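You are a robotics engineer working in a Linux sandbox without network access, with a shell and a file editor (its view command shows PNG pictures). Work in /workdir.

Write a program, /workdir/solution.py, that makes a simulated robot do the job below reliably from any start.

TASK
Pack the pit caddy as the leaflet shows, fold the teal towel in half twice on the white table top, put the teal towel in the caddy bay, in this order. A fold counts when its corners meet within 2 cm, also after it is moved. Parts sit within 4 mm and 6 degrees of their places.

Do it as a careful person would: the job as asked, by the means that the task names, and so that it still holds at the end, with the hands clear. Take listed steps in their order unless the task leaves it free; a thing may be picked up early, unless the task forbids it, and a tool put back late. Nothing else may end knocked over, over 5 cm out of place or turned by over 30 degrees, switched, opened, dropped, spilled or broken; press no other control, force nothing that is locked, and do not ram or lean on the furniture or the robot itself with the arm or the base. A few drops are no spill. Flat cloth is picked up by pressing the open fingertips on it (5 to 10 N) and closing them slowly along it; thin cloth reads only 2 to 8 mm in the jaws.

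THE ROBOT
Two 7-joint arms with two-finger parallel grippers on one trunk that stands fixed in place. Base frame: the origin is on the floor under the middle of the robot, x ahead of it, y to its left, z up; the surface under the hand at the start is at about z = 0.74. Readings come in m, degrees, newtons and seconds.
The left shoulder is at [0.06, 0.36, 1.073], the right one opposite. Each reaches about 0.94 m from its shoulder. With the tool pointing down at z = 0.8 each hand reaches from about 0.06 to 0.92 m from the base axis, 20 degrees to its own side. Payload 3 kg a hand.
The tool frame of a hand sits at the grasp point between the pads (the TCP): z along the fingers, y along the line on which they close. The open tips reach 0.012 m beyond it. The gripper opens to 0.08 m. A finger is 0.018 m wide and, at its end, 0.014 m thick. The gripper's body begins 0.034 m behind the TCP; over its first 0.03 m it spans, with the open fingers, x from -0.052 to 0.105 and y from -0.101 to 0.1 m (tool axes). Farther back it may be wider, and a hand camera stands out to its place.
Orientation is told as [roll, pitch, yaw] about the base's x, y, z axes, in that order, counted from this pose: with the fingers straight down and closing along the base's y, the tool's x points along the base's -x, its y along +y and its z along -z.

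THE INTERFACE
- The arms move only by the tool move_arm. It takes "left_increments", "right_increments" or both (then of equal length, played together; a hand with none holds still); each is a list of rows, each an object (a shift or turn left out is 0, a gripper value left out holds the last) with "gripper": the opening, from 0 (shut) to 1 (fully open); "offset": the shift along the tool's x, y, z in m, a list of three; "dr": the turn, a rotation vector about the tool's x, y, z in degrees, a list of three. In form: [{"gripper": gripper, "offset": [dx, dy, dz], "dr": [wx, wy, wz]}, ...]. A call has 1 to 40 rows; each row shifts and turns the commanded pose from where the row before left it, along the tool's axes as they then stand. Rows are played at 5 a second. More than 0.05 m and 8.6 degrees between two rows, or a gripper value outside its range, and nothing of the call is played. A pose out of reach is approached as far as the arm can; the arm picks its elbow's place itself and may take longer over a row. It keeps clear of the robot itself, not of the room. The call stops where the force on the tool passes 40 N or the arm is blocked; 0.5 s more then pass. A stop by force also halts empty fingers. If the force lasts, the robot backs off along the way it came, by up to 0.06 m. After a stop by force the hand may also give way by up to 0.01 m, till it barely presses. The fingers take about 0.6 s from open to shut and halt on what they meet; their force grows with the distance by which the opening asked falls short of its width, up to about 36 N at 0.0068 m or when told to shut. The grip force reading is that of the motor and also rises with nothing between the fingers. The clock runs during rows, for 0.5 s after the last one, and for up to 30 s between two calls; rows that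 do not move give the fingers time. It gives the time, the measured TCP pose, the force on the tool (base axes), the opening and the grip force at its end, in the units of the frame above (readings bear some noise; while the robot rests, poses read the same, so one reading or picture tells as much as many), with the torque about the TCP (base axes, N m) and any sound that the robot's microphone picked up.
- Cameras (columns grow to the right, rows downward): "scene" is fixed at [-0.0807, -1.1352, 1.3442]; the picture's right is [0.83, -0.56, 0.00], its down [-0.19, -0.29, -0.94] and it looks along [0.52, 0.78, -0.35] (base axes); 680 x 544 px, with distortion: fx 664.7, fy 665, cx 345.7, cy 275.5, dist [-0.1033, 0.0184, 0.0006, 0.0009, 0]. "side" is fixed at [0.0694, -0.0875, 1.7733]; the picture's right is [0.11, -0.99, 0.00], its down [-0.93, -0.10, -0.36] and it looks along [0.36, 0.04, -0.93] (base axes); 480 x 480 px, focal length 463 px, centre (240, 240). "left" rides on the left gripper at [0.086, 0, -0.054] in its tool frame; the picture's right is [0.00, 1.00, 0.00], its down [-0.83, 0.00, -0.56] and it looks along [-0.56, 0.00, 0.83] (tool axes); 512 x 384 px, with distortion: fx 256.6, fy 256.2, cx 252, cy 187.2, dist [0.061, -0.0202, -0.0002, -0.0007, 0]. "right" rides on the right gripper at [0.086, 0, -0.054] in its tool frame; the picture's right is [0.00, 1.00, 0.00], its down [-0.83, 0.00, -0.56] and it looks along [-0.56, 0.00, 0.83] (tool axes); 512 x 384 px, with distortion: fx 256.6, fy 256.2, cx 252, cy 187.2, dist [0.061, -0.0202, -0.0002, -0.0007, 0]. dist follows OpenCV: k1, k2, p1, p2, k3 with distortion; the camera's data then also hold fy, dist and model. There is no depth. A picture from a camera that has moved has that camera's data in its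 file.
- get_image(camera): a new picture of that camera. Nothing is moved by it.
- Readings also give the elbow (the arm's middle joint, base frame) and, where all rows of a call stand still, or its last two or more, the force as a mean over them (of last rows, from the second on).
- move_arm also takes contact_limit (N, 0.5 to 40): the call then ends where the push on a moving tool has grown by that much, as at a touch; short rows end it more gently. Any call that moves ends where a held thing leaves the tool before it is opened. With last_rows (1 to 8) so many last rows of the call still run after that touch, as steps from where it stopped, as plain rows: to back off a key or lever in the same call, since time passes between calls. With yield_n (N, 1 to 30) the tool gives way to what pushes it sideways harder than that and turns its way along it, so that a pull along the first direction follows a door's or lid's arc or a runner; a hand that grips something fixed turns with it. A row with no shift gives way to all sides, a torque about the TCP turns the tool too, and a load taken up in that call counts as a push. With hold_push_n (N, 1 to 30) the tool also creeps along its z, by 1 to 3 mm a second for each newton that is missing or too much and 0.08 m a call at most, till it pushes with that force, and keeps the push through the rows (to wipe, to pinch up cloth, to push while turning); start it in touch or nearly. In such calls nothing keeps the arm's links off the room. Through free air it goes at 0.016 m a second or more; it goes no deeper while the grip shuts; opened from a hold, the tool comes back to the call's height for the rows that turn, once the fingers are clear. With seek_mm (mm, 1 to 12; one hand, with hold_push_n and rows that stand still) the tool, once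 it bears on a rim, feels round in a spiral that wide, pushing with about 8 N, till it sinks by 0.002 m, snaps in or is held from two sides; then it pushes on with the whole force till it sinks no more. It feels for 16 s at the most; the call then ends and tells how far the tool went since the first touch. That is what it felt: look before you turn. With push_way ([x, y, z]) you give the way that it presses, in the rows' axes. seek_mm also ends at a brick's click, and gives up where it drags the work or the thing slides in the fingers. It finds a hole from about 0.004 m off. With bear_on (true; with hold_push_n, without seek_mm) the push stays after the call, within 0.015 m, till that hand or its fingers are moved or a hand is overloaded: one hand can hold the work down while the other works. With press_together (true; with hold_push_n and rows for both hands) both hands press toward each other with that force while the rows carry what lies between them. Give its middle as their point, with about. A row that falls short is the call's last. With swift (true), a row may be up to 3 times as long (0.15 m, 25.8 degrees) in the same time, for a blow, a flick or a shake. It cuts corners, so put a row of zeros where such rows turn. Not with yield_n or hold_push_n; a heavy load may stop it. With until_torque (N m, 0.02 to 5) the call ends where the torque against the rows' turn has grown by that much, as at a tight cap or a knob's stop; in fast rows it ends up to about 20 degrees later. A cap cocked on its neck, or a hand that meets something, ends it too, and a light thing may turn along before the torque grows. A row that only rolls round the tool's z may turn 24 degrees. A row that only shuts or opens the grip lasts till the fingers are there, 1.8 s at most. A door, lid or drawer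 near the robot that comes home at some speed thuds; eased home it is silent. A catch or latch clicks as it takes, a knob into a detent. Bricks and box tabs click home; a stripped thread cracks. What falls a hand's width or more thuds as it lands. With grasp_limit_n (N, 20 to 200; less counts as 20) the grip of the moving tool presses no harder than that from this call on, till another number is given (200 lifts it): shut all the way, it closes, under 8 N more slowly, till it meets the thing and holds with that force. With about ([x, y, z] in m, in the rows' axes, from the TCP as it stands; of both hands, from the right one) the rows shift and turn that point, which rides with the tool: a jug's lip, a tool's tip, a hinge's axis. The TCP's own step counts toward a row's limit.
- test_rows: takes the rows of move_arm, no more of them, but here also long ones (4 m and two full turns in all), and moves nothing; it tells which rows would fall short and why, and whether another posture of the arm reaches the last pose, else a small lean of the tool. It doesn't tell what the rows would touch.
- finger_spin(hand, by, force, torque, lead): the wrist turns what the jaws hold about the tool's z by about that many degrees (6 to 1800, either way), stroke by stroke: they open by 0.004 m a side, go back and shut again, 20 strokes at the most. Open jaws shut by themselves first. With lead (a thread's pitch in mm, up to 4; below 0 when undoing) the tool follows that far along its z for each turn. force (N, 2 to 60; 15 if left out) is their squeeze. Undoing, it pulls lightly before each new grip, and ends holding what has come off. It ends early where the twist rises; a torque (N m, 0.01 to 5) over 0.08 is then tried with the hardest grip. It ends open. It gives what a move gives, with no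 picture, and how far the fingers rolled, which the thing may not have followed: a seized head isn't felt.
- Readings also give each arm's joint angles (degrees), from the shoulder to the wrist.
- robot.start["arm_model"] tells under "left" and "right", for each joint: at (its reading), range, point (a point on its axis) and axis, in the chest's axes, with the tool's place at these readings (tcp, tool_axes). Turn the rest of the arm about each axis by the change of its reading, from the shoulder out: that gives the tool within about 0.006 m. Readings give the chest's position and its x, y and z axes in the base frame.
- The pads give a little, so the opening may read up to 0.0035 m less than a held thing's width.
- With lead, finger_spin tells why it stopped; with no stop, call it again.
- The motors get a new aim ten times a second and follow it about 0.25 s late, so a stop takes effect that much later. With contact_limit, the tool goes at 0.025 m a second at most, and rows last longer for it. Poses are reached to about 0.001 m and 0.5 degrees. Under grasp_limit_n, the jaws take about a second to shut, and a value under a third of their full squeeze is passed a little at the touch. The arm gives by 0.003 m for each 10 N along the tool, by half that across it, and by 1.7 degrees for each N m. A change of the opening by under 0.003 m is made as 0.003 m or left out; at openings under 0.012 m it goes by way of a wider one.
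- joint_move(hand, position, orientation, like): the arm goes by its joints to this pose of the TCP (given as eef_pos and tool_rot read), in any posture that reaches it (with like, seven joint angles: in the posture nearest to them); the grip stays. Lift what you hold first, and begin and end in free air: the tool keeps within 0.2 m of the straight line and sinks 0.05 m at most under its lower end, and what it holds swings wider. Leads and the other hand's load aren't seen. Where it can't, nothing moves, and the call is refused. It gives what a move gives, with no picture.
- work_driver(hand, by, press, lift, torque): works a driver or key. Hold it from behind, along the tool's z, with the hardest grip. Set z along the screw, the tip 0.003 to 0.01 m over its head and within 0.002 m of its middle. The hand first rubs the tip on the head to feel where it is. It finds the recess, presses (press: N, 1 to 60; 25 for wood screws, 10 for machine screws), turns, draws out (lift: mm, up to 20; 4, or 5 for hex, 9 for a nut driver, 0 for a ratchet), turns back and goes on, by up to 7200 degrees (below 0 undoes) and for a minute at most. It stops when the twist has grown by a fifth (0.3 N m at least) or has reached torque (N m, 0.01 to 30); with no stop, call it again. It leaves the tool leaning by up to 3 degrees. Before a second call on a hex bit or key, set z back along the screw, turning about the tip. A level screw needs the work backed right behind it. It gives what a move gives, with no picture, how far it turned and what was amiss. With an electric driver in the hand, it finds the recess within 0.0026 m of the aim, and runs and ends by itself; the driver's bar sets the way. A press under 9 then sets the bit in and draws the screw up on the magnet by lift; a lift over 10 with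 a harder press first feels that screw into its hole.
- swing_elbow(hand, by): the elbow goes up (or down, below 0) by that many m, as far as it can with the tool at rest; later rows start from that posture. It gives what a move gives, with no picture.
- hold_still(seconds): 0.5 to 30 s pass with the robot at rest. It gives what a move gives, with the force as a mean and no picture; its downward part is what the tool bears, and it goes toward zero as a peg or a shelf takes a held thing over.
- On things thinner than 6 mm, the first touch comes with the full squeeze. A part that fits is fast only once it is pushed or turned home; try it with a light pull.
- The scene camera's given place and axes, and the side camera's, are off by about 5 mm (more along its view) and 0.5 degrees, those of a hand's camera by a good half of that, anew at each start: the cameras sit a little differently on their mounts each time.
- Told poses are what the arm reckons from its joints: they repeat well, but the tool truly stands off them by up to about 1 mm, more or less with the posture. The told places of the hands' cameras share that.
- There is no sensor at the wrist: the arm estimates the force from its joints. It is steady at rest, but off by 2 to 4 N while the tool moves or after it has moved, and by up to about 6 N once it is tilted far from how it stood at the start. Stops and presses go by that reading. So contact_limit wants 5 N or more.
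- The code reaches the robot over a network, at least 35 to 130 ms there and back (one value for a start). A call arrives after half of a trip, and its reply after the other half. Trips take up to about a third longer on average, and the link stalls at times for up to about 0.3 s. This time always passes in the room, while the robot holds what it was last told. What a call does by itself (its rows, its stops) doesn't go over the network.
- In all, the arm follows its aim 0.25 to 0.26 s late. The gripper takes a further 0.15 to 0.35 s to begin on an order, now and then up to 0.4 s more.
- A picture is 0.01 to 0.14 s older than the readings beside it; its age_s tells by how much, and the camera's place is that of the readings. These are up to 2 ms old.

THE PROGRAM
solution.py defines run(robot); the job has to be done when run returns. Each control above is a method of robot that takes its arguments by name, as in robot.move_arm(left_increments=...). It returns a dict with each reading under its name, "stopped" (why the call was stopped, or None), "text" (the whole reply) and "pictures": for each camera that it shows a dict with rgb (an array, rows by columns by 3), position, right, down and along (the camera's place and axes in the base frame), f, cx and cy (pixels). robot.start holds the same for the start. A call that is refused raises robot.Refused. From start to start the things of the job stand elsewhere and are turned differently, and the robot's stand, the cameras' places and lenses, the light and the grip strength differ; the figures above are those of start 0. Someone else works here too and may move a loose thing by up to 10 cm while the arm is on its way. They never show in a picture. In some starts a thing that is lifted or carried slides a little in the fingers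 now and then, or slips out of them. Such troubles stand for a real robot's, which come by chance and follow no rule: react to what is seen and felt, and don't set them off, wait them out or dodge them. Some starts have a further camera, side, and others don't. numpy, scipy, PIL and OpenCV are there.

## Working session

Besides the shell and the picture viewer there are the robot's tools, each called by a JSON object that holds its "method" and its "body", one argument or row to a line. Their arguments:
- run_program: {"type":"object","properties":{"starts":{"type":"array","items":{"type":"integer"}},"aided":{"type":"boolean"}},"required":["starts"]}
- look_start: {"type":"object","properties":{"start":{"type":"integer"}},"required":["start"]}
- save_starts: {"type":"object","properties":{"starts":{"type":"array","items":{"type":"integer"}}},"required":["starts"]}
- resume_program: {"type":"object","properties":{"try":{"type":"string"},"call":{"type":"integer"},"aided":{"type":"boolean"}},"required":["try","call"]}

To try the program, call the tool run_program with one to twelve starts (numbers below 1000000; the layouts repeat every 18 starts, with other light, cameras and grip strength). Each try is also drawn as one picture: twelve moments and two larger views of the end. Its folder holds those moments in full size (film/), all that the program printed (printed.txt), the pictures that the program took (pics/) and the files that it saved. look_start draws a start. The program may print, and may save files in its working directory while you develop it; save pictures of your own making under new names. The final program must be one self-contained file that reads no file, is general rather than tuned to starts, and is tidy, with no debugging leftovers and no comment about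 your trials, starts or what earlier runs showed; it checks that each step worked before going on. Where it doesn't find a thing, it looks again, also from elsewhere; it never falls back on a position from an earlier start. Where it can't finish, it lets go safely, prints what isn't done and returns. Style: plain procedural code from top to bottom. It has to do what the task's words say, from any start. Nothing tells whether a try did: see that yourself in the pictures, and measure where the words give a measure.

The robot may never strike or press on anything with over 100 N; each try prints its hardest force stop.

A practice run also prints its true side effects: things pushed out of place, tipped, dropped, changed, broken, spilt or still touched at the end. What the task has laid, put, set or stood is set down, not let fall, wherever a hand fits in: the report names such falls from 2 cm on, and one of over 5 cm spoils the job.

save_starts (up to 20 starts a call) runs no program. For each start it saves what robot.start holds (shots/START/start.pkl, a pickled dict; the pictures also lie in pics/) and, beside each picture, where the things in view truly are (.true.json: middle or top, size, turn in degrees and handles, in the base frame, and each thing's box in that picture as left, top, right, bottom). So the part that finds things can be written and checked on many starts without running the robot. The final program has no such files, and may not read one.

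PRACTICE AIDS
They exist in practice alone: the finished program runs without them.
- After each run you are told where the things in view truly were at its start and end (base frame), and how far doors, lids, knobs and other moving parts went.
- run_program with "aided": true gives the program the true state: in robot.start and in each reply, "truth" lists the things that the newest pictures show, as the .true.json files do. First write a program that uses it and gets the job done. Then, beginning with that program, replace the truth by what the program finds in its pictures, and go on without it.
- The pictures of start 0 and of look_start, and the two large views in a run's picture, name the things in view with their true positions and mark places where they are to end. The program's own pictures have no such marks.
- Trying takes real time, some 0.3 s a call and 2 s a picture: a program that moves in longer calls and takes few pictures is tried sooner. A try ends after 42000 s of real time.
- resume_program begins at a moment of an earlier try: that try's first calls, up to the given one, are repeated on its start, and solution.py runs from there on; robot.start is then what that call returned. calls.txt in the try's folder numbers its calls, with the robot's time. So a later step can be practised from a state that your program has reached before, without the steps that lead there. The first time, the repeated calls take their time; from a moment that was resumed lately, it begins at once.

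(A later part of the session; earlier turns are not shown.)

```bash
cd /workdir && cat src/a_base.py src/b_cam.py src/c_move.py
```

```text
"""Pack the pit caddy, fold the teal towel twice and lay it in the caddy's bay.

Lengths are in metres and angles in degrees, in the robot's base frame. A pose is
[x, y, z, roll, pitch, yaw]. Heights of things are counted from the table top.
"""
from collections import Counter

import cv2
import numpy as np
from scipy import ndimage
from scipy.spatial import cKDTree
from scipy.spatial.transform import Rotation

HANDS = ("left", "right")
UP = np.array([0.0, 0.0, 1.0])
TOOL_DOWN = np.diag([-1.0, 1.0, -1.0])

state = {}


class Unfinished(Exception):
    """Tells which step of the job could not be done."""


# ---------------------------------------------------------------- geometry

def unit(v):
    v = np.asarray(v, float)
    return v / np.maximum(np.linalg.norm(v, axis=-1, keepdims=True), 1e-9)


def wrap(angle, period=360.0):
    return (angle + period / 2) % period - period / 2


def heading(v):
    v = np.asarray(v, float)
    return np.degrees(np.arctan2(v[..., 1], v[..., 0]))


def direction(angle):
    return np.stack([np.cos(np.radians(angle)), np.sin(np.radians(angle))], -1)


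def length(v):
    return np.linalg.norm(v, axis=-1)


def dot(a, b):
    return np.sum(a * b, axis=-1)


def turn(yaw, pitch=0.0, roll=0.0):
    return Rotation.from_euler("xyz", [roll, pitch, yaw], degrees=True).as_matrix()


def tool_axes(pose):
    angles = np.asarray(pose, float)[..., 3:]
    turns = Rotation.from_euler("xyz", angles.reshape(-1, 3), degrees=True).as_matrix()
    return turns.reshape(angles.shape[:-1] + (3, 3)) @ TOOL_DOWN


def pose_from(position, axes):
    return np.r_[position, Rotation.from_matrix(axes @ TOOL_DOWN).as_euler("xyz", degrees=True)]


def segment(a, b, count):
    return np.linspace(np.asarray(a, float), np.asarray(b, float), count)


def arc(radius, height, first=0.0, last=360.0, count=40):
    angles = np.radians(np.linspace(first, last, count, endpoint=last - first < 360))
    return np.c_[radius * np.cos(angles), radius * np.sin(angles), np.full(count, height)]


def lattice(*ranges):
    """All combinations of the given values, one to a row."""
    return np.stack(np.meshgrid(*ranges, indexing="ij"), -1).reshape(-1, len(ranges))


# ---------------------------------------------------------------- cameras

def make_view(picture, mount=None):
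    """A picture with its camera; mount corrects the told place of a hand's camera."""
    axes = unit([picture["right"], picture["down"], picture["along"]])
    view = {"at": np.array(picture["position"], float), "axes": axes, "raw": picture["rgb"],
            "focal": np.array([picture["f"], picture.get("fy", picture["f"])], float),
            "centre": np.array([picture["cx"], picture["cy"]], float),
            "dist": np.array(picture.get("dist", np.zeros(5)), float), "maps": {}}
    if mount is not None:
        view.update(remounted(view, mount))
    rgb = picture["rgb"].astype(np.float32)
    some = rgb[::4, ::4].reshape(-1, 3)
    pale = some[np.ptp(some, axis=1) < 0.36 * some.max(axis=1)]
    pale = pale[pale.sum(axis=1) >= np.percentile(pale.sum(axis=1), 50)]
    view["rgb"] = rgb / np.maximum(np.median(pale, axis=0), 1.0)
    return view


def remounted(view, mount):
    """The camera shifted and turned along its own axes."""
    twist = Rotation.from_rotvec(mount[3:], degrees=True).as_matrix()
    return {**view, "at": view["at"] + mount[:3] @ view["axes"], "axes": twist.T @ view["axes"]}


def project(view, points):
    local = (np.asarray(points, float) - view["at"]) @ view["axes"].T
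    flat = local[..., :2] / np.maximum(local[..., 2:], 1e-3)
    flat = np.clip(flat, -1.5, 1.5)
    x, y = flat[..., 0], flat[..., 1]
    k1, k2, p1, p2, k3 = view["dist"]
    r2 = x * x + y * y
    gain = 1 + r2 * (k1 + r2 * (k2 + r2 * k3))
    bent = np.stack([x * gain + 2 * p1 * x * y + p2 * (r2 + 2 * x * x),
                     y * gain + 2 * p2 * x * y + p1 * (r2 + 2 * y * y)], -1)
    return bent * view["focal"] + view["centre"]


def sight_lines(view, pixels):
    pixels = np.asarray(pixels, float)
    flat = ((pixels - view["centre"]) / view["focal"]).reshape(-1, 1, 2)
    flat = cv2.undistortPoints(flat, np.eye(3), view["dist"]).reshape(-1, 2)
    return unit(np.c_[flat, np.ones(len(flat))] @ view["axes"]).reshape(pixels.shape[:-1] + (3,))


def on_level(view, pixels, z):
    lines = sight_lines(view, pixels)
    return view["at"] + lines * (z - view["at"][2]) / np.minimum(lines[..., 2:], -0.05)


def sample(image, pixels):
    """Picture values between pixels; NaN outside the picture."""
    return ndimage.map_coordinates(image, [pixels[..., 1], pixels[..., 0]], order=1, cval=np.nan)


def ramp(value, low, high):
    return np.clip((value - low) / (high - low), 0.0, 1.0)


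HUES = {"red": (0, 20), "yellow": (45, 17), "green": (130, 27), "teal": (176, 23),
        "blue": (220, 20), "purple": (272, 28)}


def layer(view, name):
    """How much each pixel looks like a colour, 'dark' or 'pale'; NaN where the fingers are."""
    maps, rgb = view["maps"], view["rgb"]
    if name in maps:
        return maps[name]
    if "hsv" not in maps:
        maps["hsv"] = cv2.cvtColor(cv2.GaussianBlur(rgb, (0, 0), 0.7), cv2.COLOR_RGB2HSV)
    hue, saturation, value = np.moveaxis(maps["hsv"], -1, 0)
    if name == "bright":
        result = rgb.mean(axis=2)
    elif name == "pale":
        result = rgb.min(axis=2)
    elif name == "strong":
        result = rgb.max(axis=2)
    elif name == "ruddy":
        result = rgb[..., 0] - rgb[..., 1]
    elif name == "white":
        result = ramp(value, 0.3, 0.45) * ramp(saturation, 0.38, 0.24)
    elif name == "dark":
        result = ramp(value, 0.42, 0.25) * ramp(saturation * value, 0.14, 0.08)
    else:
        middle, spread = HUES[name]
        result = (ramp(np.abs(wrap(hue - middle)), spread * 1.3, spread * 0.8)
                  * ramp(saturation, 0.15, 0.28) * ramp(saturation * value, 0.03, 0.07))
    if "hidden" in view:
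        result = np.where(view["hidden"], np.nan, result)
    maps[name] = result.astype(np.float32)
    return maps[name]


def fit_outline(views, outline, guess, leeway, reaches=(6, 4, 3, 2, 2)):
    """Fits a shape's parameters to the edges in the pictures.

    outline(parameters, view) lists the shape's edges as (pixels, a pixel on the side where
    the layer is higher, layer name, least step). Leeway is how far each parameter is expected
    to be off. Returns the parameters and the share of the visible outline that was met.
    """
    guess, leeway = np.array(guess, float), np.array(leeway, float)
    free = np.flatnonzero(leeway > 0)
    values, share = guess.copy(), 0.0

    def traced(parameters):
        return np.vstack([edge[0] for view in views for edge in outline(parameters, view)])

    for reach in reaches:
        steps = np.arange(-reach - 1, reach + 1.01, 0.25)
        normals, offsets, strengths = [], [], []
        for view in views:
            for pixels, high_side, name, least in outline(values, view):
                normal = unit(np.gradient(pixels, axis=0))[:, ::-1] * [1, -1]
                normal *= np.sign(np.sum((high_side - pixels) * normal, axis=1, keepdims=True))
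                profile = sample(layer(view, name), pixels[:, None] + steps[:, None] * normal[:, None])
                rise = profile[:, 8:] - profile[:, :-8]
                seen = np.isfinite(rise).all(axis=1)
                rise = np.nan_to_num(rise)
                peak = rise.max(axis=1, keepdims=True)
                near = np.abs(steps[4:-4] - steps[4:-4][rise.argmax(axis=1)][:, None]) <= 1.5
                weight = np.maximum(rise - 0.6 * peak, 0) * near + 1e-9
                normals.append(normal)
                offsets.append(weight @ steps[4:-4] / weight.sum(axis=1))
                strengths.append(np.where(seen & np.isfinite(least), peak[:, 0] / least, np.nan))
        normals, offsets, strengths = map(np.concatenate, (normals, offsets, strengths))
        found = np.nan_to_num(strengths) >= 1
        if found.sum() < 8:
            return values, 0.0
        here = traced(values)
        slopes = np.stack([np.sum((traced(values + 0.01 * leeway * (np.arange(len(guess)) == k))
                                   - here) * normals, axis=1) / 0.01 for k in free], axis=1)
        drift = (values - guess)[free] / leeway[free]
        change = np.zeros(len(free))
        for tolerance in np.geomspace(reach, 0.6, 6):
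            weight = found / (1 + ((offsets - slopes @ change) / tolerance) ** 2) ** 2
            change = np.linalg.solve(slopes.T * weight @ slopes + np.eye(len(free)),
                                     slopes.T * weight @ offsets - drift)
        values[free] += change * leeway[free]
        met = found & (np.abs(offsets - slopes @ change) < 1.2)
        share = met.sum() / max(np.isfinite(strengths).sum(), min(0.25 * len(met), 24))
    return values, share


# Edges of a finger's dark pad with the gripper open: from, to, and the way to the lighter side.
PAD_EDGES = (([0.0087, 0.043, 0.00926], [0.0087, 0.048, 0.00926], [0, 0, 1]),
             ([-0.00795, 0.043, -0.0062], [-0.00795, 0.047, -0.0062], [-1, 0, 0]),
             ([0.0087, 0.0493, 0.008], [0.0087, 0.0493, -0.0045], [0, 1, 0]),
             ([0.005, 0.0479, -0.0062], [-0.007, 0.0479, -0.0062], [0, 1, 0]),
             ([-0.0077, 0.0395, -0.0045], [-0.0077, 0.0395, -0.001], [0, -1, 0]))


def find_mount(view, pose):
    """Where a hand's camera really sits, from where it sees the open fingers' pads."""
    axes = tool_axes(pose)
    edges = [(pose[:3] + segment(a, b, 10) * [1, side, 1] @ axes.T, axes @ np.multiply(way, [1, side, 1]) / 1000)
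             for side in (-1, 1) for a, b, way in PAD_EDGES]
    points = np.vstack([line for line, _ in edges])
    ways = np.vstack([np.tile(way, (10, 1)) for _, way in edges])
    across = np.arange(-0.008, 0.0081, 0.001)
    shifts = lattice(across, across, np.arange(-0.012, 0.0121, 0.0015))
    moved = points - (shifts @ view["axes"])[:, None]
    level = np.log(layer(view, "bright") + 0.05)
    steps = sample(level, project(view, moved + ways)) - sample(level, project(view, moved - ways))
    best = shifts[np.nanmean(np.clip(steps, -0.7, 0.7), axis=1).argmax()]

    def outline(mount, _):
        camera = remounted(view, mount)
        return [(project(camera, line), project(camera, line + way), "bright", 0.08) for line, way in edges]

    return fit_outline([view], outline, np.r_[best, 0, 0, 0], [0.003, 0.003, 0.004, 0, 0, 0.4])


def finger_mask(view, pose, width):
    """The pixels that a hand's own fingers cover."""
    mask = np.zeros(view["raw"].shape[:2], np.uint8)
    for side in (-1, 1):
        for block in (lattice([-0.01, 0.01], [-0.001, 0.016], [-0.008, 0.012]),
                      np.vstack([lattice([-0.011, 0.011], [0.005, 0.018], [-0.006]),
                                 lattice([-0.012, 0.012], [0.0, 0.028], [-0.03])]),
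                      lattice([-0.012, 0.012], [-0.001, 0.028], [-0.05, -0.026])):
            corners = pose[:3] + (block + [0, width / 2, 0]) * [1, side, 1] @ tool_axes(pose).T
            cv2.fillConvexPoly(mask, cv2.convexHull(np.int32(project(view, corners))), 1)
    return mask > 0


def covered(view, clouds):
    """The view with the things that these clouds outline blanked out."""
    mask = np.uint8(view["hidden"])
    for cloud in clouds:
        cv2.fillConvexPoly(mask, cv2.convexHull(np.int32(project(view, cloud))), 1)
    return {**view, "hidden": mask > 0, "maps": {}}


def look(robot, hand):
    """A new view from a hand's camera."""
    view = make_view(robot.get_image(camera=hand)["pictures"][hand], state["mount"].get(hand))
    view["pose"] = state["pose"][hand].copy()
    view["hidden"] = finger_mask(view, view["pose"], state["width"][hand])
    return view


# ---------------------------------------------------------------- moving

def note(reply, exact=()):
    """Keeps the readings, and from them the estimate of each hand's commanded pose."""
    state["reply"] = reply
    for hand in HANDS:
        pose = np.array(list(reply[hand + "_eef_pos"]) + list(reply[hand + "_tool_rot"]), float)
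        aim = state["aim"].get(hand, pose)
        pose[3:] = aim[3:] + wrap(pose[3:] - aim[3:])
        error = pose - aim
        near = np.linalg.norm(error[:3]) < 0.002 and np.abs(error[3:]).max() < 0.8
        state["aim"][hand] = aim + error * (0.25 if near and hand not in exact else 1.0)
        state["pose"][hand] = pose
        state["width"][hand] = reply[hand + "_gripper_width"]


def rows_through(poses):
    """The rows that lead from the first pose through the others."""
    rows = []
    for a, b in zip(poses, poses[1:]):
        axes = tool_axes(a)
        twist = Rotation.from_matrix(axes.T @ tool_axes(b)).as_rotvec(degrees=True)
        rows.append({"offset": (axes.T @ (b[:3] - a[:3])).tolist(), "dr": twist.tolist()})
    return rows


def fine_paths(ways, step, swing):
    """Each hand's waypoints cut into equally many steps, from its commanded pose on."""
    paths = {hand: [state["aim"][hand]] for hand in ways}
    for goals in zip(*ways.values()):
        gaps = [np.asarray(goal, float) - paths[hand][-1] for hand, goal in zip(ways, goals)]
        count = max(max(np.linalg.norm(gap[:3]) / step, np.hypot(abs(gap[3]) + abs(gap[5]), gap[4]) / swing)
                    for gap in gaps)
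        for hand, goal in zip(ways, goals):
            paths[hand] += list(segment(paths[hand][-1], goal, max(int(np.ceil(count)), 1) + 1)[1:])
    return paths


def move(robot, ways, step=0.04, opening=None, **options):
    """Moves hands through their waypoints together; returns why it stopped, or None."""
    paths = fine_paths(ways, step, 7.5)
    for first in range(0, len(next(iter(paths.values()))) - 1, 40):
        rows = {}
        for hand, path in paths.items():
            rows[hand + "_increments"] = rows_through(path[first:first + 41])
            if opening is not None:
                rows[hand + "_increments"][0]["gripper"] = float(np.clip(opening / 0.08, 0, 1))
            state["aim"][hand] = path[first:first + 41][-1]
        reply = robot.move_arm(**rows, **options)
        note(reply, exact=ways if reply["stopped"] or "hold_push_n" in options else ())
        for hand in ways:
            if SIDE[hand] * reply[hand + "_elbow"][1] > 0.46 and reply[hand + "_elbow"][2] < 1.33:
                note(robot.swing_elbow(hand=hand, by=0.1))
        if reply["stopped"] or "out of reach" in reply["text"]:
            return reply["stopped"] or "out of reach"
    return None


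def go(robot, hand, *poses, **options):
    return move(robot, {hand: poses}, **options)


def trust_readings(hand):
    """Counts the next move from the measured pose, which takes out the arm's steady error."""
    state["aim"][hand] = state["pose"][hand].copy()


def set_jaws(robot, hand, opening, **options):
    note(robot.move_arm(**{hand + "_increments": [{"gripper": float(np.clip(opening / 0.08, 0, 1))}]}, **options))
    return state["width"][hand]


def in_reach(robot, ways):
    """Whether the arms can follow these waypoints from where they are."""
    paths = fine_paths(ways, 1.0, 45.0)
    try:
        reply = robot.test_rows(**{hand + "_increments": rows_through(path) for hand, path in paths.items()})
    except robot.Refused:
        return False
    return "fall short" not in reply["text"]


def at_height(pose, height):
    return np.r_[pose[:2], state["table"] + height, pose[3:]]


def raised(pose, by):
    return np.asarray(pose, float) + [0, 0, by, 0, 0, 0]


SHOULDERS = {"left": np.array([0.06, 0.36, 1.073]), "right": np.array([0.06, -0.36, 1.073])}
SIDE = {"left": 1.0, "right": -1.0}


def wrist_yaw(hand, place, yaw):
    """The yaw as the wrist can reach it at this place, and how many degrees it has to spare."""
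    middle = heading(np.asarray(place)[..., :2] - SHOULDERS[hand][:2]) - 45.0 * SIDE[hand]
    off = wrap(yaw - middle)
    return middle + off, 164.0 - np.abs(off)


def strain(hand, poses):
    """How awkward poses are for the arm, from 0 (easy) to 1 and more (not to be used)."""
    fingers = tool_axes(poses)[..., 2]
    wrist = poses[..., :3] - 0.207 * fingers - SHOULDERS[hand]
    stretch = length(wrist)
    bend = 10 + 100 * stretch - np.degrees(np.arcsin(dot(fingers[..., :2], unit(wrist[..., :2]))))
    return np.max([0 * stretch, (stretch - 0.68) / 0.11, (0.42 - stretch) / 0.12, (40 - bend) / 20,
                   (60 - wrist_yaw(hand, poses, poses[..., 5])[1]) / 45], axis=0)


ARM_RADII = np.array([0.08, 0.08, 0.08, 0.08, 0.075, 0.06, 0.05, 0.035, 0.035, 0.025])


def arm_points(hand, poses):
    """Points along an arm whose elbow is up, from the elbow to the hand's camera."""
    across, along, fingers = np.moveaxis(tool_axes(poses), -1, 0)
    flange = poses[..., :3] - 0.207 * fingers - SHOULDERS[hand]
    wrist = flange - 0.088 * unit(flange - dot(flange, fingers)[..., None] * fingers)
    reach, line = length(wrist)[..., None], unit(wrist)
    out = (0.327 ** 2 - 0.393 ** 2 + reach ** 2) / (2 * reach)
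    elbow = out * line + np.sqrt(np.maximum(0.327 ** 2 - out ** 2, 0)) * unit(UP - line[..., 2:] * line)
    palm = flange + 0.13 * fingers
    points = [*np.linspace(elbow, wrist, 5), flange, flange + 0.07 * fingers,
              palm + 0.07 * along, palm - 0.07 * along, palm + 0.09 * across]
    return np.stack(points, -2) + SHOULDERS[hand]


def effort(ways):
    """The worst strain along the hands' ways, to which the arms' nearness to each other counts."""
    worst = [strain(hand, poses) for hand, poses in ways.items()]
    if len(ways) == 2:
        left, right = (arm_points(hand, ways[hand]) for hand in HANDS)
        gaps = length(left[..., None, :] - right[..., None, :, :]) - ARM_RADII - ARM_RADII[:, None]
        worst.append((0.09 - gaps.min(axis=(-2, -1))) / 0.08)
    return np.max(worst, axis=(0, -1))


def hand_blocks(opening):
    """The hand as boxes in its tool frame: low corners and high corners."""
    half = opening / 2
    blocks = [([-0.020, -0.102, -0.055], [0.020, 0.102, -0.034]),
              ([-0.030, -0.103, -0.125], [0.030, 0.103, -0.055]),
              ([-0.052, -0.030, -0.090], [-0.030, 0.030, -0.050]),
              ([0.072, -0.016, -0.082], [0.108, 0.016, -0.043]),
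              ([0.030, -0.007, -0.105], [0.060, 0.007, -0.079]),
              ([0.060, -0.007, -0.090], [0.080, 0.007, -0.069]),
              ([-0.060, -0.090, -0.170], [0.060, 0.090, -0.125]),
              ([-0.075, -0.075, -0.290], [0.075, 0.075, -0.170])]
    for thick, top, bottom in ((0.015, -0.008, 0.012), (0.019, -0.014, -0.008), (0.023, -0.02, -0.014),
                               (0.027, -0.034, -0.02)):
        blocks.append(([-0.010, half, top], [0.010, half + thick, bottom]))
        blocks.append(([-0.010, -half - thick, top], [0.010, -half, bottom]))
    return np.array(blocks, np.float32).transpose(1, 0, 2)


def clearance(pose, opening, cloud):
    """The least distance from the hand at this pose to the cloud's points; 0 at the table or a wall."""
    axes = tool_axes(pose)
    low, high = hand_blocks(opening)
    middles, sizes = pose[:3] + (low + high) / 2 @ axes.T, (high - low) / 2 @ np.abs(axes.T)
    if (middles - sizes)[:, 2].min() < state["table"] + 0.001 or ((middles + sizes)[:, :2] > state["walls"]).any():
        return 0.0
    local = ((cloud - pose[:3]) @ axes).astype(np.float32)
    local = local[(np.abs(local[:, :2]).max(axis=1) < 0.14) & (local[:, 2] < 0.045)]
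    if not len(local):
        return 0.03
    outside = np.maximum(np.maximum(low - local[:, None], local[:, None] - high), 0)
    return min(0.03, float(np.sqrt((outside ** 2).sum(axis=2).min())))
```

```bash
cd /workdir && cat src/d_world.py src/f_survey.py src/h_towel_see.py src/y_run.py
```

```text
# ---------------------------------------------------------------- the things and their shapes

BOTTLE_COLOURS = ("purple", "green", "yellow", "red")
CADDY_HALF = np.array([0.1478, 0.1277])
CADDY_CORNER, RIM_HEIGHT, FOOT_HEIGHT, FOOT_INSET = 0.012, 0.0355, 0.0015, 0.002
CADDY_WALL, CADDY_FLOOR, CADDY_DIVIDER = 0.037, 0.004, 0.042
POST, POST_TOP = np.array([0.094, 0.088]), 0.118
SOCKETS, SOCKET_TOP = (np.array([0.094, -0.016]), np.array([0.094, -0.058])), 0.036
RINGS = {"yellow": np.array([0.120, 0.028]), "red": np.array([0.068, 0.028]),
         "purple": np.array([0.120, -0.102]), "green": np.array([0.068, -0.102])}
RING_TOP, RING_RADII = 0.028, (0.0144, 0.0180)
BAY, BAY_HALF = np.array([-0.052, 0.0]), np.array([0.092, 0.124])
WHEEL_RADIUS, WHEEL_HEIGHT = 0.029, 0.025
DISH_RADIUS = 0.022
PACK_SIZE, PACK_ROUNDING = np.array([0.025, 0.047, 0.096]), 0.0004
LABEL = np.array([[-0.0202, 0.036], [0.0202, 0.036], [0.0202, 0.0865], [-0.0202, 0.0865]])
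BAND, CAP = (0.030, 0.050), (0.058, 0.074)
HEIGHTS = {"wheel": WHEEL_HEIGHT, "pack": 0.096, "bottle": 0.088}
LEAFLET_HALF, LEAFLET_SLOPE = 0.21, np.array([0.150, 0.263])


def placed(frame, points):
    """Points of a thing that stands on the table at frame (x, y, yaw), in the base frame."""
    return np.asarray(points, float) @ turn(frame[2]).T + [frame[0], frame[1], state["table"]]


def in_caddy(spot, height=0.0):
    return placed(state["caddy"], [spot[0], spot[1], height])


def caddy_spots(points):
    """Where these points lie over the caddy's floor."""
    return (np.asarray(points)[..., :2] - state["caddy"][:2]) @ turn(state["caddy"][2])[:2, :2]


def span(low, high, gap):
    return np.linspace(low, high, int(np.ceil((high - low) / gap)) + 1)


def drum(radius, bottom, top):
    return np.vstack([arc(radius, z, count=max(4, int(radius / 0.0009))) for z in span(bottom, top, 0.007)])


def block(low, high, gap=0.007):
    return lattice(*[span(a, b, gap) for a, b in zip(low, high)])


def part_cloud(part):
    if part["kind"] == "wheel":
        points = np.vstack([drum(WHEEL_RADIUS, 0, WHEEL_HEIGHT), arc(0.015, WHEEL_HEIGHT, count=10)])
    elif part["kind"] == "pack":
        points = block(PACK_SIZE * [-0.5, -0.5, 0], PACK_SIZE * [0.5, 0.5, 1], 0.0085)
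    else:
        points = np.vstack([drum(0.014, 0, 0.054), drum(0.009, 0.058, 0.074), drum(0.003, 0.081, 0.088)])
    return part["foot"] + points @ part["axes"].T


def caddy_cloud():
    u, v = CADDY_HALF
    pieces = [block([x - 0.002, -v, 0.016], [x + 0.002, v, CADDY_WALL]) for x in (0.002 - u, CADDY_DIVIDER, u - 0.002)]
    pieces += [block([-u, y - 0.002, 0.016], [u, y + 0.002, CADDY_WALL]) for y in (0.002 - v, v - 0.002)]
    pieces += [drum(0.018, 0.02, RING_TOP) + np.r_[spot, 0] for spot in RINGS.values()]
    pieces += [block([-0.027, -0.016, SOCKET_TOP], [0.027, 0.016, SOCKET_TOP]) + np.r_[spot, 0] for spot in SOCKETS]
    pieces.append(drum(0.002, 0.01, POST_TOP) + np.r_[POST, 0])
    return placed(state["caddy"], np.vstack(pieces))


def leaflet_cloud():
    sheet = lattice(span(0, 1, 0.03), span(-LEAFLET_HALF, LEAFLET_HALF, 0.012))
    face = np.c_[sheet[:, 0] * LEAFLET_SLOPE[0], sheet[:, 1], sheet[:, 0] * LEAFLET_SLOPE[1]]
    stand = block([0.02, -LEAFLET_HALF, 0], [0.19, LEAFLET_HALF, 0.26], 0.02)
    stand = stand[stand[:, 2] * LEAFLET_SLOPE[0] < stand[:, 0] * LEAFLET_SLOPE[1]]
    return placed(state["leaflet"], np.vstack([face, stand]))


def make_seats():
    """The places in the caddy, in the leaflet's order."""
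    seats = [("wheel", "dark", POST, CADDY_FLOOR + level * WHEEL_HEIGHT, POST_TOP) for level in range(4)]
    seats += [("pack", "blue", spot, CADDY_FLOOR, SOCKET_TOP) for spot in SOCKETS]
    seats += [("bottle", colour, RINGS[colour], CADDY_FLOOR, RING_TOP) for colour in BOTTLE_COLOURS]
    return [dict(zip(("kind", "colour", "spot", "rest", "rim"), seat), filled=False) for seat in seats]


def seated(seat, frame=None):
    """The part as it sits in this seat, with the caddy at frame or where it was last seen."""
    frame = state["caddy"] if frame is None else frame
    return {"kind": seat["kind"], "colour": seat["colour"], "foot": placed(frame, [*seat["spot"], seat["rest"]]),
            "axes": turn(frame[2] + 90)}


def packed_clouds(frame=None):
    return [part_cloud(seated(seat, frame)) for seat in state["seats"] if seat["filled"]]


def obstacles(without=()):
    """Points on everything that stands on the table, except the given parts."""
    loose = [part_cloud(part) for part in state["parts"] if not any(part is other for other in without)]
    return np.vstack([caddy_cloud(), leaflet_cloud(), *state["heaps"].values(), *packed_clouds(), *loose])


# ---------------------------------------------------------------- looking round

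OTHER = {"left": "right", "right": "left"}
SAFE_HEIGHT = 0.30
ROOM = np.array([0.46, 0.30])  # The hands stay this near to the caddy ahead and to the left, where walls stand.


def rest_pose(hand):
    """Where a hand waits, out of the other one's way."""
    y = max(0.42, state["caddy"][1] + 0.05) if hand == "left" else -0.52
    return np.array([0.44, y, state["table"] + 0.34, 0, 20, 0])


def hop(robot, goals, **options):
    """Moves hands to their poses, straight up first where they are low."""
    ways = {}
    for hand, goal in goals.items():
        here = state["aim"][hand]
        ways[hand] = [np.r_[here[:2], max(here[2], min(goal[2], state["table"] + SAFE_HEIGHT)), here[3:]], goal]
    return move(robot, ways, **options)


def first_looks(robot):
    """Calibrates the hands' cameras and finds the caddy and the leaflet."""
    views = []
    for left_y, right_y in ((0.33, -0.20), (0.55, -0.05), (0.10, -0.45)):
        hop(robot, {hand: [0.52, y, state["table"] + 0.38, 0, 25, 0] for hand, y in zip(HANDS, (left_y, right_y))},
            opening=0.08)
        for hand in HANDS:
            if hand not in state["mount"]:
                view = make_view(robot.get_image(camera=hand)["pictures"][hand])
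                mount, share = find_mount(view, state["pose"][hand])
                if share > 0.6:
                    state["mount"][hand] = mount
            views.append(look(robot, hand))
        state["caddy"] = find_caddy(views[-2:])
        if state["caddy"] is not None and len(state["mount"]) == 2:
            break
    if state["caddy"] is None:
        raise Unfinished("the caddy was not found")
    x, y = state["caddy"][:2]
    state["walls"] = np.array([x, y]) + ROOM
    views = []
    for aside in (-0.05, 0.08, -0.2):
        hop(robot, {"left": [x + 0.08, y + aside, state["table"] + 0.33, 0, -25, 0], "right": rest_pose("right")})
        views.append(look(robot, "left"))
        state["leaflet"] = find_leaflet(views)
        if state["leaflet"] is not None:
            return
    raise Unfinished("the leaflet was not found")


def follow_caddy(view, search=True):
    """Measures the caddy anew in this view; False if it can't be made out."""
    frame, share = refit_caddy([view], state["caddy"])
    if share < 0.55:
        frame = find_caddy([view]) if search else None
    if frame is not None:
        state["caddy"] = frame
    return frame is not None


def viewpoints():
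    """Hands and poses from which to look over the table, the most telling first."""
    x, y = state["caddy"][:2]
    spots = [("left", 0.09, -0.22, 0, 30, 0), ("right", 0.06, -0.56, 15, 20, 0), ("left", 0.19, -0.12, 0, 22, 0),
             ("left", 0.10, -0.34, 0, 22, -25), ("left", 0.10, 0.08, 0, 25, 0), ("right", 0.16, -0.42, 0, 20, 25)]
    return [(hand, np.array([x + ahead, y + aside, state["table"] + 0.33, *angles]))
            for hand, ahead, aside, *angles in spots]


def look_from(robot, hand, pose):
    hop(robot, {hand: pose, OTHER[hand]: rest_pose(OTHER[hand])}, opening=0.08)
    return look(robot, hand)


def table_cells(gap):
    """Points on the table round the caddy and on the floor of its bay."""
    x, y = state["caddy"][:2]
    cells = block([x - 0.24, y - 0.64, state["table"]], [x + 0.48, y + 0.34, state["table"]], gap)
    spots = caddy_spots(cells)
    in_bay = (np.abs(spots - BAY) < BAY_HALF - 0.01).all(axis=1)
    cells[in_bay, 2] += CADDY_FLOOR
    ahead, aside = ((cells[:, :2] - state["leaflet"][:2]) @ turn(state["leaflet"][2])[:2, :2]).T
    on_leaflet = (ahead > -0.005) & (np.abs(aside) < LEAFLET_HALF)
    return cells[(in_bay | (np.abs(spots) > CADDY_HALF + 0.01).any(axis=1)) & ~on_leaflet]


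def survey(robot):
    """Finds the caddy, the parts that are still loose and the heaps of cloth."""
    wanted = Counter((seat["kind"], seat["colour"]) for seat in state["seats"] if not seat["filled"])
    views, found = [], {}
    for hand, pose in viewpoints():
        view = look_from(robot, hand, pose)
        if not views:
            follow_caddy(view)
        views.append(covered(view, packed_clouds()))
        cells = table_cells(0.004)
        for key, count in wanted.items():
            for some in (views, views[-1:]):
                if len(found.get(key, ())) < count:
                    found[key] = max(found.get(key, []), find_parts(some, *key, count, cells), key=len)
        if all(len(found[key]) == count for key, count in wanted.items()):
            break
    state["parts"] = [part for parts in found.values() for part in parts]
    state["heaps"]["towel"] = heap_cloud(views, "teal", table_cells(0.012), 0.075)
    state["views"] = views


# ---------------------------------------------------------------- seeing the towel

TOWEL_LONG, TOWEL_SHORT = 0.389, 0.275
OUTLINE_GAP = 0.002


def plan_view(views, name, low, high, gap, height=0.002):
    """A layer as seen from above on a level: one map for each view, NaN where it doesn't show."""
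    xs, ys = np.arange(low[0], high[0], gap), np.arange(low[1], high[1], gap)
    cells = lattice(xs, ys, [state["table"] + height])
    return np.array([sample(layer(view, name), project(view, cells)).reshape(len(xs), len(ys)) for view in views])


def towel_outline(views, low, high, gap=0.001, height=0.002):
    """The outline of the teal patch that the views agree on, counterclockwise; or None."""
    teal = np.nan_to_num(np.fmin.reduce(plan_view(views, "teal", low, high, gap, height)))
    teal = cv2.morphologyEx(cv2.GaussianBlur(teal, (0, 0), 0.8), cv2.MORPH_CLOSE, np.ones((5, 5), np.uint8))
    patches, _ = cv2.findContours(np.uint8(teal > 0.45), cv2.RETR_EXTERNAL, cv2.CHAIN_APPROX_NONE)
    patch = max(patches, key=cv2.contourArea, default=None)
    if patch is None or cv2.contourArea(patch) * gap ** 2 < 0.001:
        return None
    line = ndimage.gaussian_filter1d(patch[:, 0, ::-1] * gap + np.asarray(low)[:2], 1.5, axis=0, mode="wrap")
    line = line[::int(np.sign(area_of(line)))]
    along = np.r_[0, np.cumsum(length(np.diff(line, axis=0)))]
    return np.c_[tuple(np.interp(np.arange(0, along[-1], OUTLINE_GAP), along, line[:, k]) for k in (0, 1))]


def area_of(outline):
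    return np.sum(outline[:, 0] * np.roll(outline[:, 1], -1) - outline[:, 1] * np.roll(outline[:, 0], -1)) / 2


def left_of(way):
    return np.asarray(way)[..., ::-1] * [-1, 1]


def straight_run(points):
    """The line along which these points set out: a point on it, its way, and how far they keep to it."""
    for count in range(8, min(len(points), 30), 2):
        middle = points[2:count].mean(axis=0)
        way = unit((points[2:count] - middle).T @ np.arange(count - 2))
        if count > 8 and np.abs((points[2:count] - middle) @ left_of(way)).max() > 0.0015:
            break
        run = middle, way, count * OUTLINE_GAP
    return run


def corners_of(outline):
    """The outline's pointed places, each with a score for how much it looks like a corner of the towel."""
    ahead, behind = np.roll(outline, -8, axis=0) - outline, outline - np.roll(outline, 8, axis=0)
    bend = wrap(heading(ahead) - heading(behind))
    corners = []
    for index in np.flatnonzero((bend > 45) & (bend == ndimage.maximum_filter1d(bend, 17, mode="wrap"))):
        onward = np.roll(outline, -index, axis=0)
        (a, way_a, run_a), (b, way_b, run_b) = straight_run(onward), straight_run(np.roll(onward[::-1], 1, axis=0))
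        angle = (heading(way_b) - heading(way_a)) % 360
        tip = outline[index]
        bluntness = 0.01
        if 20 < angle < 150:
            meeting = a + way_a * np.linalg.solve(np.c_[way_a, -way_b], b - a)[0]
            bluntness = length(outline - meeting).min()
            tip = meeting if bluntness < 0.005 else tip
        score = (np.exp(-((angle - 90) / 16) ** 2) * ramp(bluntness, 0.007, 0.003)
                 * (0.4 + 0.3 * ramp(run_a, 0.016, 0.05) + 0.3 * ramp(run_b, 0.016, 0.05)))
        corners.append({"tip": tip, "inward": direction(heading(way_a) + angle / 2), "angle": angle,
                        "score": score, "index": index})
    return corners


def edge_between(outline, first, second):
    """How straight the outline runs from one corner to the other, from 0 to 1."""
    stretch = np.roll(outline, -first["index"], axis=0)[:(second["index"] - first["index"]) % len(outline)]
    off = (stretch - first["tip"]) @ left_of(unit(second["tip"] - first["tip"]))
    return ramp(np.abs(off).max(), 0.035, 0.012)


def rectangle_of(outline):
    """The four corners of the outline's straight sides, counterclockwise from a long side; and its worst stray."""
    corners = cv2.boxPoints(cv2.minAreaRect(np.float32(outline))).astype(float)
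    corners = corners[::int(np.sign(area_of(corners)))]
    if length(corners[1] - corners[0]) < length(corners[2] - corners[1]):
        corners = np.roll(corners, 1, axis=0)
    for _ in range(3):
        normals = left_of(unit(np.roll(corners, -1, axis=0) - corners))
        off = dot(outline[:, None] - corners, normals)
        side = off.argmin(axis=1)
        lines = [cv2.fitLine(np.float32(outline[side == k] * 1000), cv2.DIST_HUBER, 0, 0.01, 0.01).ravel()
                 for k in range(4) if np.sum(side == k) > 5]
        if len(lines) < 4:
            break
        corners = np.array([a[2:] + a[:2] * np.linalg.lstsq(np.c_[a[:2], -b[:2]], b[2:] - a[2:], rcond=None)[0][0]
                            for a, b in zip(np.roll(lines, 1, axis=0), lines)], float) / 1000
    missing = length(outline[:, None] - corners).min(axis=0).max()
    return corners, max(np.abs(off.min(axis=1)).max(), missing * 0.7)


def work_area():
    """The low and high corner of the part of the table where the towel is looked for."""
    x, y = state["walls"] - ROOM
    return np.array([x - 0.30, y - 0.95]), np.array([x + 0.48, y + 0.2])


def chart_table(views):
    """Notes the other heap of cloth, and for each spot of the table how much room it has round it."""
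    low, high = work_area()
    cells = lattice(np.arange(low[0], high[0], 0.01), np.arange(low[1], high[1], 0.01), [state["table"]])
    state["heaps"] = {"shirt": heap_cloud(views, "yellow", cells[cells[:, 1] < state["caddy"][1] - 0.25], 0.14)}
    bare = np.maximum(*[np.nan_to_num(plan_view(views, name, low, high, 0.01)).max(axis=0) for name in ("white", "teal")])
    bare = ndimage.binary_closing(bare > 0.4, iterations=2)
    to_things = cKDTree(obstacles()[:, :2]).query(cells[:, :2])[0].reshape(bare.shape)
    state["room"] = np.minimum(ndimage.distance_transform_edt(bare) * 0.02, to_things)


def room_at(spots):
    return np.nan_to_num(sample(state["room"].T, (spots[..., :2] - work_area()[0]) / 0.01))


def stand_back(robot):
    """Takes the hands up and away from each other."""
    aims, ways = state["aim"], {}
    for hand in HANDS:
        above = np.r_[aims[hand][:2], max(aims[hand][2], state["table"] + SAFE_HEIGHT), aims[hand][3:]]
        gap = aims[hand][:2] - aims[OTHER[hand]][:2]
        aside = above + np.r_[unit(gap) * max(0.3 - length(gap), 0) / 2, 0, 0, 0, 0]
        ways[hand] = [above, aside if clearance(aside, 0.08, obstacles()) > 0.01 else above]
    if move(robot, ways):
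        for hand in HANDS * 2:
            go(robot, hand, np.r_[ways[hand][1][:2], aims[hand][2:]], ways[hand][1], step=0.02)


def see_towel(robot):
    """Looks over the table with both hands; returns the towel's outline and the views."""
    x, y = state["walls"] - ROOM
    stand_back(robot)
    for ahead, aside, pitch in ((0.52, -0.38, 20), (0.48, -0.42, 5), (0.45, -0.25, 30)):
        hop(robot, {hand: np.array([ahead, y + aside + 0.17 * SIDE[hand], state["table"] + 0.36, 0, pitch, 0])
                    for hand in HANDS}, opening=0.08)
        for hand in HANDS:
            note(robot.swing_elbow(hand=hand, by=0.2))
        views = [look(robot, hand) for hand in HANDS]
        outline = towel_outline(views, *work_area())
        if outline is not None:
            chart_table(views)
            return outline, views
    raise Unfinished("the towel was not found")


def run(robot):
    state.update(aim={}, pose={}, width={}, mount={}, table=0.74, seats=make_seats(), parts=[], heaps={})
    note(robot.start)
    try:
        first_looks(robot)
        pack_caddy(robot)
    except Unfinished as trouble:
        print("Not done:", trouble)
    hop(robot, {hand: rest_pose(hand) for hand in HANDS}, opening=0.08)
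```

```bash
cd /workdir && cat src/i_towel.py
```

```text
# ---------------------------------------------------------------- handling the towel

NIP_OPENING, NIP_PUSH, FINGERTIP = 0.05, 6, np.array([0.018, 0.014, 0.012])
NIP_PITCHES = (-15, 12)


def fingertips_down(spot, yaw, pitch):
    """The poses at which the lowest line of the fingertips lies on the table, midway over the spot."""
    spot, yaw, pitch = np.asarray(spot, float), np.asarray(yaw, float), np.asarray(pitch, float)
    edge, (cos, sin) = np.sign(pitch) * FINGERTIP[0] / 2, np.moveaxis(direction(pitch), -1, 0)
    place = spot - direction(yaw) * (edge * cos - FINGERTIP[2] * sin)[..., None]
    height = state["table"] + FINGERTIP[2] * cos + edge * sin
    return np.stack(np.broadcast_arrays(place[..., 0], place[..., 1], height, 0.0, pitch, yaw), -1)


def abreast(goals, starts=None):
    """Ways to the goals on which two hands swing round each other, so that neither crosses the other's place."""
    ways = {hand: segment((starts or state["aim"])[hand], goal, 5) for hand, goal in goals.items()}
    if len(goals) == 2:
        middles, gaps = (ways["left"] + ways["right"])[:, :2] / 2, (ways["left"] - ways["right"])[[0, -1], :2]
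        halves = direction(90 + segment(*wrap(heading(gaps) - 90), 5)) * segment(*length(gaps), 5)[:, None] / 2
        for hand in goals:
            ways[hand][:, :2] = middles + SIDE[hand] * halves
    return {hand: way[1:] for hand, way in ways.items()}


def corner_nip(hand, corner, closing, across, pitch):
    """The pose for pinching a corner with the fingers closing along that heading.

    The camera is on the outer side, if across is the heading from the right hand to the left one.
    """
    spot = corner["tip"] + 0.017 * corner["inward"] + direction(closing) * (NIP_OPENING + FINGERTIP[1]) / 2
    usual = across - 90 - 90 * SIDE[hand]
    return fingertips_down(spot, wrist_yaw(hand, spot, usual + wrap(closing - 90 - usual, 180))[0], pitch)


def closings_for(corner, wanted):
    """Headings along which both fingertips come to lie on a corner, the nearest to the wanted one first."""
    middle, half = heading(corner["inward"]), min(corner["angle"] / 2, 45)
    best = np.clip(wrap(wanted - middle), -half, half)
    return [middle + off for off in (best, *sorted((-half, 0, half), key=lambda off: abs(off - best))[1:])]


def free_hands(poses, cloud, opening=NIP_OPENING):
    return all(clearance(raised(pose, 0.003), opening, cloud) > 0.012 for pose in poses)


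def nip(robot, hand, pose):
    """Presses the open fingertips on the cloth, pinches it up and takes them off the table."""
    go(robot, hand, raised(pose, 0.03), step=0.03)
    trust_readings(hand)
    if go(robot, hand, raised(pose, 0.005), contact_limit=8) == "out of reach":
        return False
    for _ in range(4):
        openings = np.arange(state["width"][hand] - 0.005, -0.005, -0.005).clip(0)
        rows = [{}] * 3 + [{"gripper": float(opening / 0.08)} for opening in openings] + [{}]
        reply = robot.move_arm(**{hand + "_increments": rows}, hold_push_n=NIP_PUSH,
                               push_way=(-UP @ tool_axes(pose)).tolist(), grasp_limit_n=200)
        note(reply, exact=[hand])
        if not reply["stopped"]:
            break
    go(robot, hand, raised(state["aim"][hand], 0.006), opening=0)
    return has_cloth(hand)


def has_cloth(hand):
    return 0.0013 < state["width"][hand] < 0.03


def take_corner(robot, hand, corner, closing, across, pitch):
    """Looks at a corner from near and pinches it; returns the way out of the cloth in the tool's y, or 0."""
    for _ in range(2):
        outline = towel_outline([look(robot, hand)], corner["tip"] - 0.1, corner["tip"] + 0.1)
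        near = [other for other in ([] if outline is None else corners_of(outline))
                if length(other["tip"] - corner["tip"]) < 0.025]
        if not near:
            return 0
        corner = min(near, key=lambda other: length(other["tip"] - corner["tip"]) - 0.01 * other["score"])
        pose = corner_nip(hand, corner, closings_for(corner, closing)[0], across, pitch)
        pose[5] = state["aim"][hand][5] + wrap(pose[5] - state["aim"][hand][5])
        outward = -np.sign(direction(closing) @ direction(pose[5] + 90))
        go(robot, hand, raised(pose, 0.08))
        if nip(robot, hand, pose):
            return outward
        set_jaws(robot, hand, NIP_OPENING)
        go(robot, hand, raised(pose, 0.12))
    return 0


def pair_merit(outline, first, second):
    """How much it promises to lift the towel by these two corners; the ends of a long side are best."""
    gap = second["tip"] - first["tip"]
    aimed = max(abs(abs(wrap(heading(way) - heading(corner["inward"]))) - corner["angle"] / 2)
                for corner, way in ((first, gap), (second, -gap)))
    edge = max(edge_between(outline, first, second), edge_between(outline, second, first))
    side = (np.exp(-((length(gap) - TOWEL_LONG) / 0.025) ** 2) + 0.5 * np.exp(-((length(gap) - TOWEL_SHORT) / 0.025) ** 2))
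    return (np.sqrt((first["score"] + 0.1) * (second["score"] + 0.1)) * (1 + side * (edge + ramp(aimed, 35, 15)))
            * (0.5 if length(gap) > TOWEL_LONG + 0.03 else 1))


def plan_pair(robot, outline, corners, cloud):
    """Two corners that the hands can pinch together: for each hand its corner, closing, across and pitch."""
    plans = []
    for left in corners:
        for right in corners:
            gap = left["tip"] - right["tip"]
            if length(gap) < 0.1 or abs(wrap(heading(gap) - 90)) > 115:
                continue
            inward = left_of(unit(gap))
            inward *= np.sign(inward @ (left["inward"] + right["inward"] + 10 * (outline.mean(axis=0) - left["tip"])))
            options = {hand: [(corner, closing, 90 + wrap(heading(gap) - 90), pitch)
                              for closing in closings_for(corner, heading(inward)) for pitch in NIP_PITCHES]
                       for hand, corner in zip(HANDS, (left, right))}
            poses = {hand: np.array([corner_nip(hand, *option) for option in options[hand]]) for hand in HANDS}
            picks = np.int32(lattice(range(6), range(6)))
            loads = effort({hand: np.stack([poses[hand][pick], raised(poses[hand][pick], 0.12)], 1)
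                            for hand, pick in zip(HANDS, picks.T)})
            merit = pair_merit(outline, left, right)
            plans += [(merit * (1 - 0.4 * load) * 0.85 ** np.count_nonzero(pick > 1),
                       {hand: options[hand][k] for hand, k in zip(HANDS, pick)})
                      for pick, load in zip(picks, loads) if load < 1]
    return first_workable(robot, plans, cloud)


def plan_single(robot, corners, cloud):
    """A corner that one hand can pinch."""
    plans = []
    for hand in HANDS:
        for corner in corners:
            for closing in closings_for(corner, heading(corner["inward"])):
                for across, pitch in lattice([90, 270], NIP_PITCHES):
                    pose = corner_nip(hand, corner, closing, across, pitch)
                    load = effort({hand: np.array([pose, raised(pose, 0.12)])})
                    if load < 1:
                        plans.append(((corner["score"] + 0.1) * (1 - 0.4 * load), {hand: (corner, closing, across, pitch)}))
    return first_workable(robot, plans, cloud)


def approach(poses):
    """The ways on which the hands, from high over the table, come to hover over these poses."""
    high = {hand: at_height(pose, 0.28) for hand, pose in poses.items()}
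    starts = {hand: state["aim"][hand] for hand in poses}
    if len(poses) == 2:
        across = wrap(heading(poses["left"] - poses["right"]) - 90)
        starts = {hand: np.r_[starts[hand][:3], poses[hand][3:5], np.clip(poses[hand][5] - across, *(
            [-45, 45] - np.array(90 * SIDE[hand])))] for hand in poses}
    ways = abreast(high, starts)
    return {hand: np.array([starts[hand], *ways[hand], raised(pose, 0.12)]) for hand, pose in poses.items()}


def first_workable(robot, plans, cloud):
    tests = 0
    for merit, plan in sorted(plans, key=lambda entry: -entry[0]):
        poses = {hand: corner_nip(hand, *option) for hand, option in plan.items()}
        if tests < 12 and free_hands(poses.values(), cloud):
            tests += 1
            if len(plan) == 1:
                hop(robot, {OTHER[hand]: rest_pose(OTHER[hand]) for hand in plan})
            ways = approach(poses)
            if effort(ways) < 1.05 and in_reach(robot, {hand: [*ways[hand], raised(poses[hand], 0.003)] for hand in plan}):
                return merit, plan
    return 0.0, None


def lay_ways(frames, pitches, spacing, hang):
    """The hands' ways for laying down cloth that hangs this far, drawing it out as it lands.

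    A frame gives the middle of the laid cloth, the heading square to the line between the hands,
    and whether the hands travel along that heading (1) or against it (-1).
    """
    course = np.array([[0, hang + 0.015], [0, hang - 0.004], [0.3 * hang, 0.83 * hang], [hang + 0.04, 0.035]])
    ahead, ways = direction(frames[:, 2:3]), {}
    for hand, pitch in pitches.items():
        spots = (frames[:, None, :2] + ahead * (frames[:, 3:] * (course[:, 0] - 0.6 * hang))[..., None]
                 + left_of(ahead) * SIDE[hand] * spacing / 2)
        yaw = wrist_yaw(hand, frames, frames[:, 2] - 90 * SIDE[hand])[0]
        ways[hand] = fingertips_down(spots, yaw[:, None], pitch) + course[:, 1:] * np.eye(6)[2]
    return ways


def plan_lay(robot, hands, spacing, hang, lead, backward=0.5):
    """The best ways along which the hands can lay the cloth on the bare table, or None."""
    x, y = state["walls"] - ROOM
    headings = np.arange(-60, 61, 10) if len(hands) == 2 else np.arange(-180, 180, 15)
    frames = lattice(span(x - 0.12, x + 0.24, 0.02), span(y - 0.6, y - 0.24, 0.02), headings, [-1, 1])
    ahead = direction(frames[:, 2:3])
    rim = lattice([-0.5, -0.25, 0, 0.25, 0.5], [-0.5, 0, 0.5]) * [hang + 0.08, max(spacing + 0.05, 0.14)]
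    room = room_at(frames[:, None, :2] + ahead * rim[:, :1] + left_of(ahead) * rim[:, 1:]).min(axis=1)
    frames, room = frames[room > 0.01], room[room > 0.01]
    cost = 4 * np.maximum(0.08 - room, 0) + backward * (frames[:, 3] != lead)
    cost += 0.002 * np.abs(wrap(frames[:, 2] + 90 * len(hands), 180))
    plans = []
    for pitches in lattice(*[NIP_PITCHES] * len(hands)) if len(frames) else ():
        ways = lay_ways(frames, dict(zip(hands, pitches)), spacing, hang)
        loads = effort(ways)
        plans += [(cost[k] + max(loads[k], 0.3) - 0.002 * pitches.sum(), {hand: ways[hand][k] for hand in hands})
                  for k in np.flatnonzero(loads < 1.1)]
    cloud, tests = obstacles(), 0
    for _, ways in sorted(plans, key=lambda entry: entry[0])[:600]:
        if tests < 12 and all(free_hands(way[:0:-1], cloud) for way in ways.values()):
            tests += 1
            lead_in = abreast({hand: way[0] for hand, way in ways.items()})
            ways = {hand: np.vstack([lead_in[hand], way[1:]]) for hand, way in ways.items()}
            if in_reach(robot, ways):
                return ways
    return None


def hang_up(robot, hands, height):
    """Lifts what the hands hold and brings it over the middle of the free table."""
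    aims = state["aim"]
    move(robot, {hand: [raised(aims[hand], 0.03)] for hand in hands}, step=0.015)
    move(robot, {hand: [at_height(aims[hand], 0.2 if len(hands) == 2 else height)] for hand in hands}, step=0.025)
    if len(hands) == 2:
        half = max(length(aims["left"][:2] - aims["right"][:2]), 0.17) / 2
        y = state["walls"][1] - ROOM[1] - 0.4
        move(robot, abreast({hand: np.array([0.5, y + SIDE[hand] * half, state["table"] + height, 0, -15, -90 * SIDE[hand]])
                             for hand in hands}), step=0.03)


def pull_taut(robot, widest):
    """Moves the hands apart till the cloth between them is straight; returns their fingertips' distance."""
    def apart(by, **options):
        way = np.r_[unit((state["aim"]["left"] - state["aim"]["right"])[:2]), 0, 0, 0, 0]
        move(robot, {hand: [state["aim"][hand] + way * SIDE[hand] * by / 2] for hand in HANDS}, **options)

    def spacing():
        tips = [state["pose"][hand][:3] + tool_axes(state["pose"][hand]) @ [0, 0, 0.006] for hand in HANDS]
        return length(tips[0] - tips[1])

    apart(widest - spacing(), step=0.005, contact_limit=5)
    apart(-0.008)
    return spacing()


def lay_down(robot, ways):
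    return (move(robot, {hand: way[:-2] for hand, way in ways.items()}, step=0.025)
            or move(robot, {hand: way[-2:] for hand, way in ways.items()}, step=0.015))


def smooth_out(robot, hand, outward):
    """Undoes a pinch on the table: the inner finger stays put while the outer one draws the corner out."""
    go(robot, hand, raised(state["aim"][hand], -0.004))
    stride = NIP_OPENING / 6
    rows = [{"gripper": float(k * stride / 0.08), "offset": [0, float(outward * stride / 2), 0]} for k in range(1, 7)]
    note(robot.move_arm(**{hand + "_increments": [{}] * 3 + rows}, hold_push_n=5,
                        push_way=(-UP @ tool_axes(state["aim"][hand])).tolist()), exact=[hand])


def leave_cloth(robot, hands):
    note(robot.move_arm(**{hand + "_increments": [{"gripper": 0.75}] for hand in hands}))
    move(robot, {hand: [raised(state["aim"][hand], 0.06)] for hand in hands}, step=0.02)


def spread_once(robot, outline):
    """Lifts the towel by two corners, or else by one, and lays it out again."""
    cloud, corners = obstacles(), corners_of(outline)
    merit, plan = plan_pair(robot, outline, corners, cloud)
    if plan is None or merit < 0.5 * max(corner["score"] for corner in corners) - 0.15:
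        plan = plan_single(robot, corners, cloud)[1]
    if plan is None:
        raise Unfinished("the towel lies out of reach")
    if move(robot, approach({hand: corner_nip(hand, *option) for hand, option in plan.items()}), opening=NIP_OPENING):
        return
    outward = {hand: take_corner(robot, hand, *option) for hand, option in plan.items()}
    hands = [hand for hand in plan if outward[hand]]
    if len(hands) < len(plan):
        return leave_cloth(robot, hands)
    hang_up(robot, hands, 0.40 if len(hands) == 2 else 0.46)
    spacing = pull_taut(robot, 0.46) if len(hands) == 2 else 0.0
    hang = 0.42 if not spacing else (TOWEL_LONG if spacing < 0.285 else TOWEL_SHORT) - 0.054
    for share in (1.0, 0.9, 0.75, 0.5):
        ways = plan_lay(robot, hands, spacing, hang * share, outward[hands[0]] * SIDE[hands[0]])
        if ways:
            lay_down(robot, ways)
            break
    leave_cloth(robot, hands)


def lies_flat(outline):
    corners, stray = rectangle_of(outline)
    sides = length(np.roll(corners, -1, axis=0) - corners)
    return stray < 0.012 and np.abs(sides - [TOWEL_LONG, TOWEL_SHORT] * 2).max() < 0.015
```

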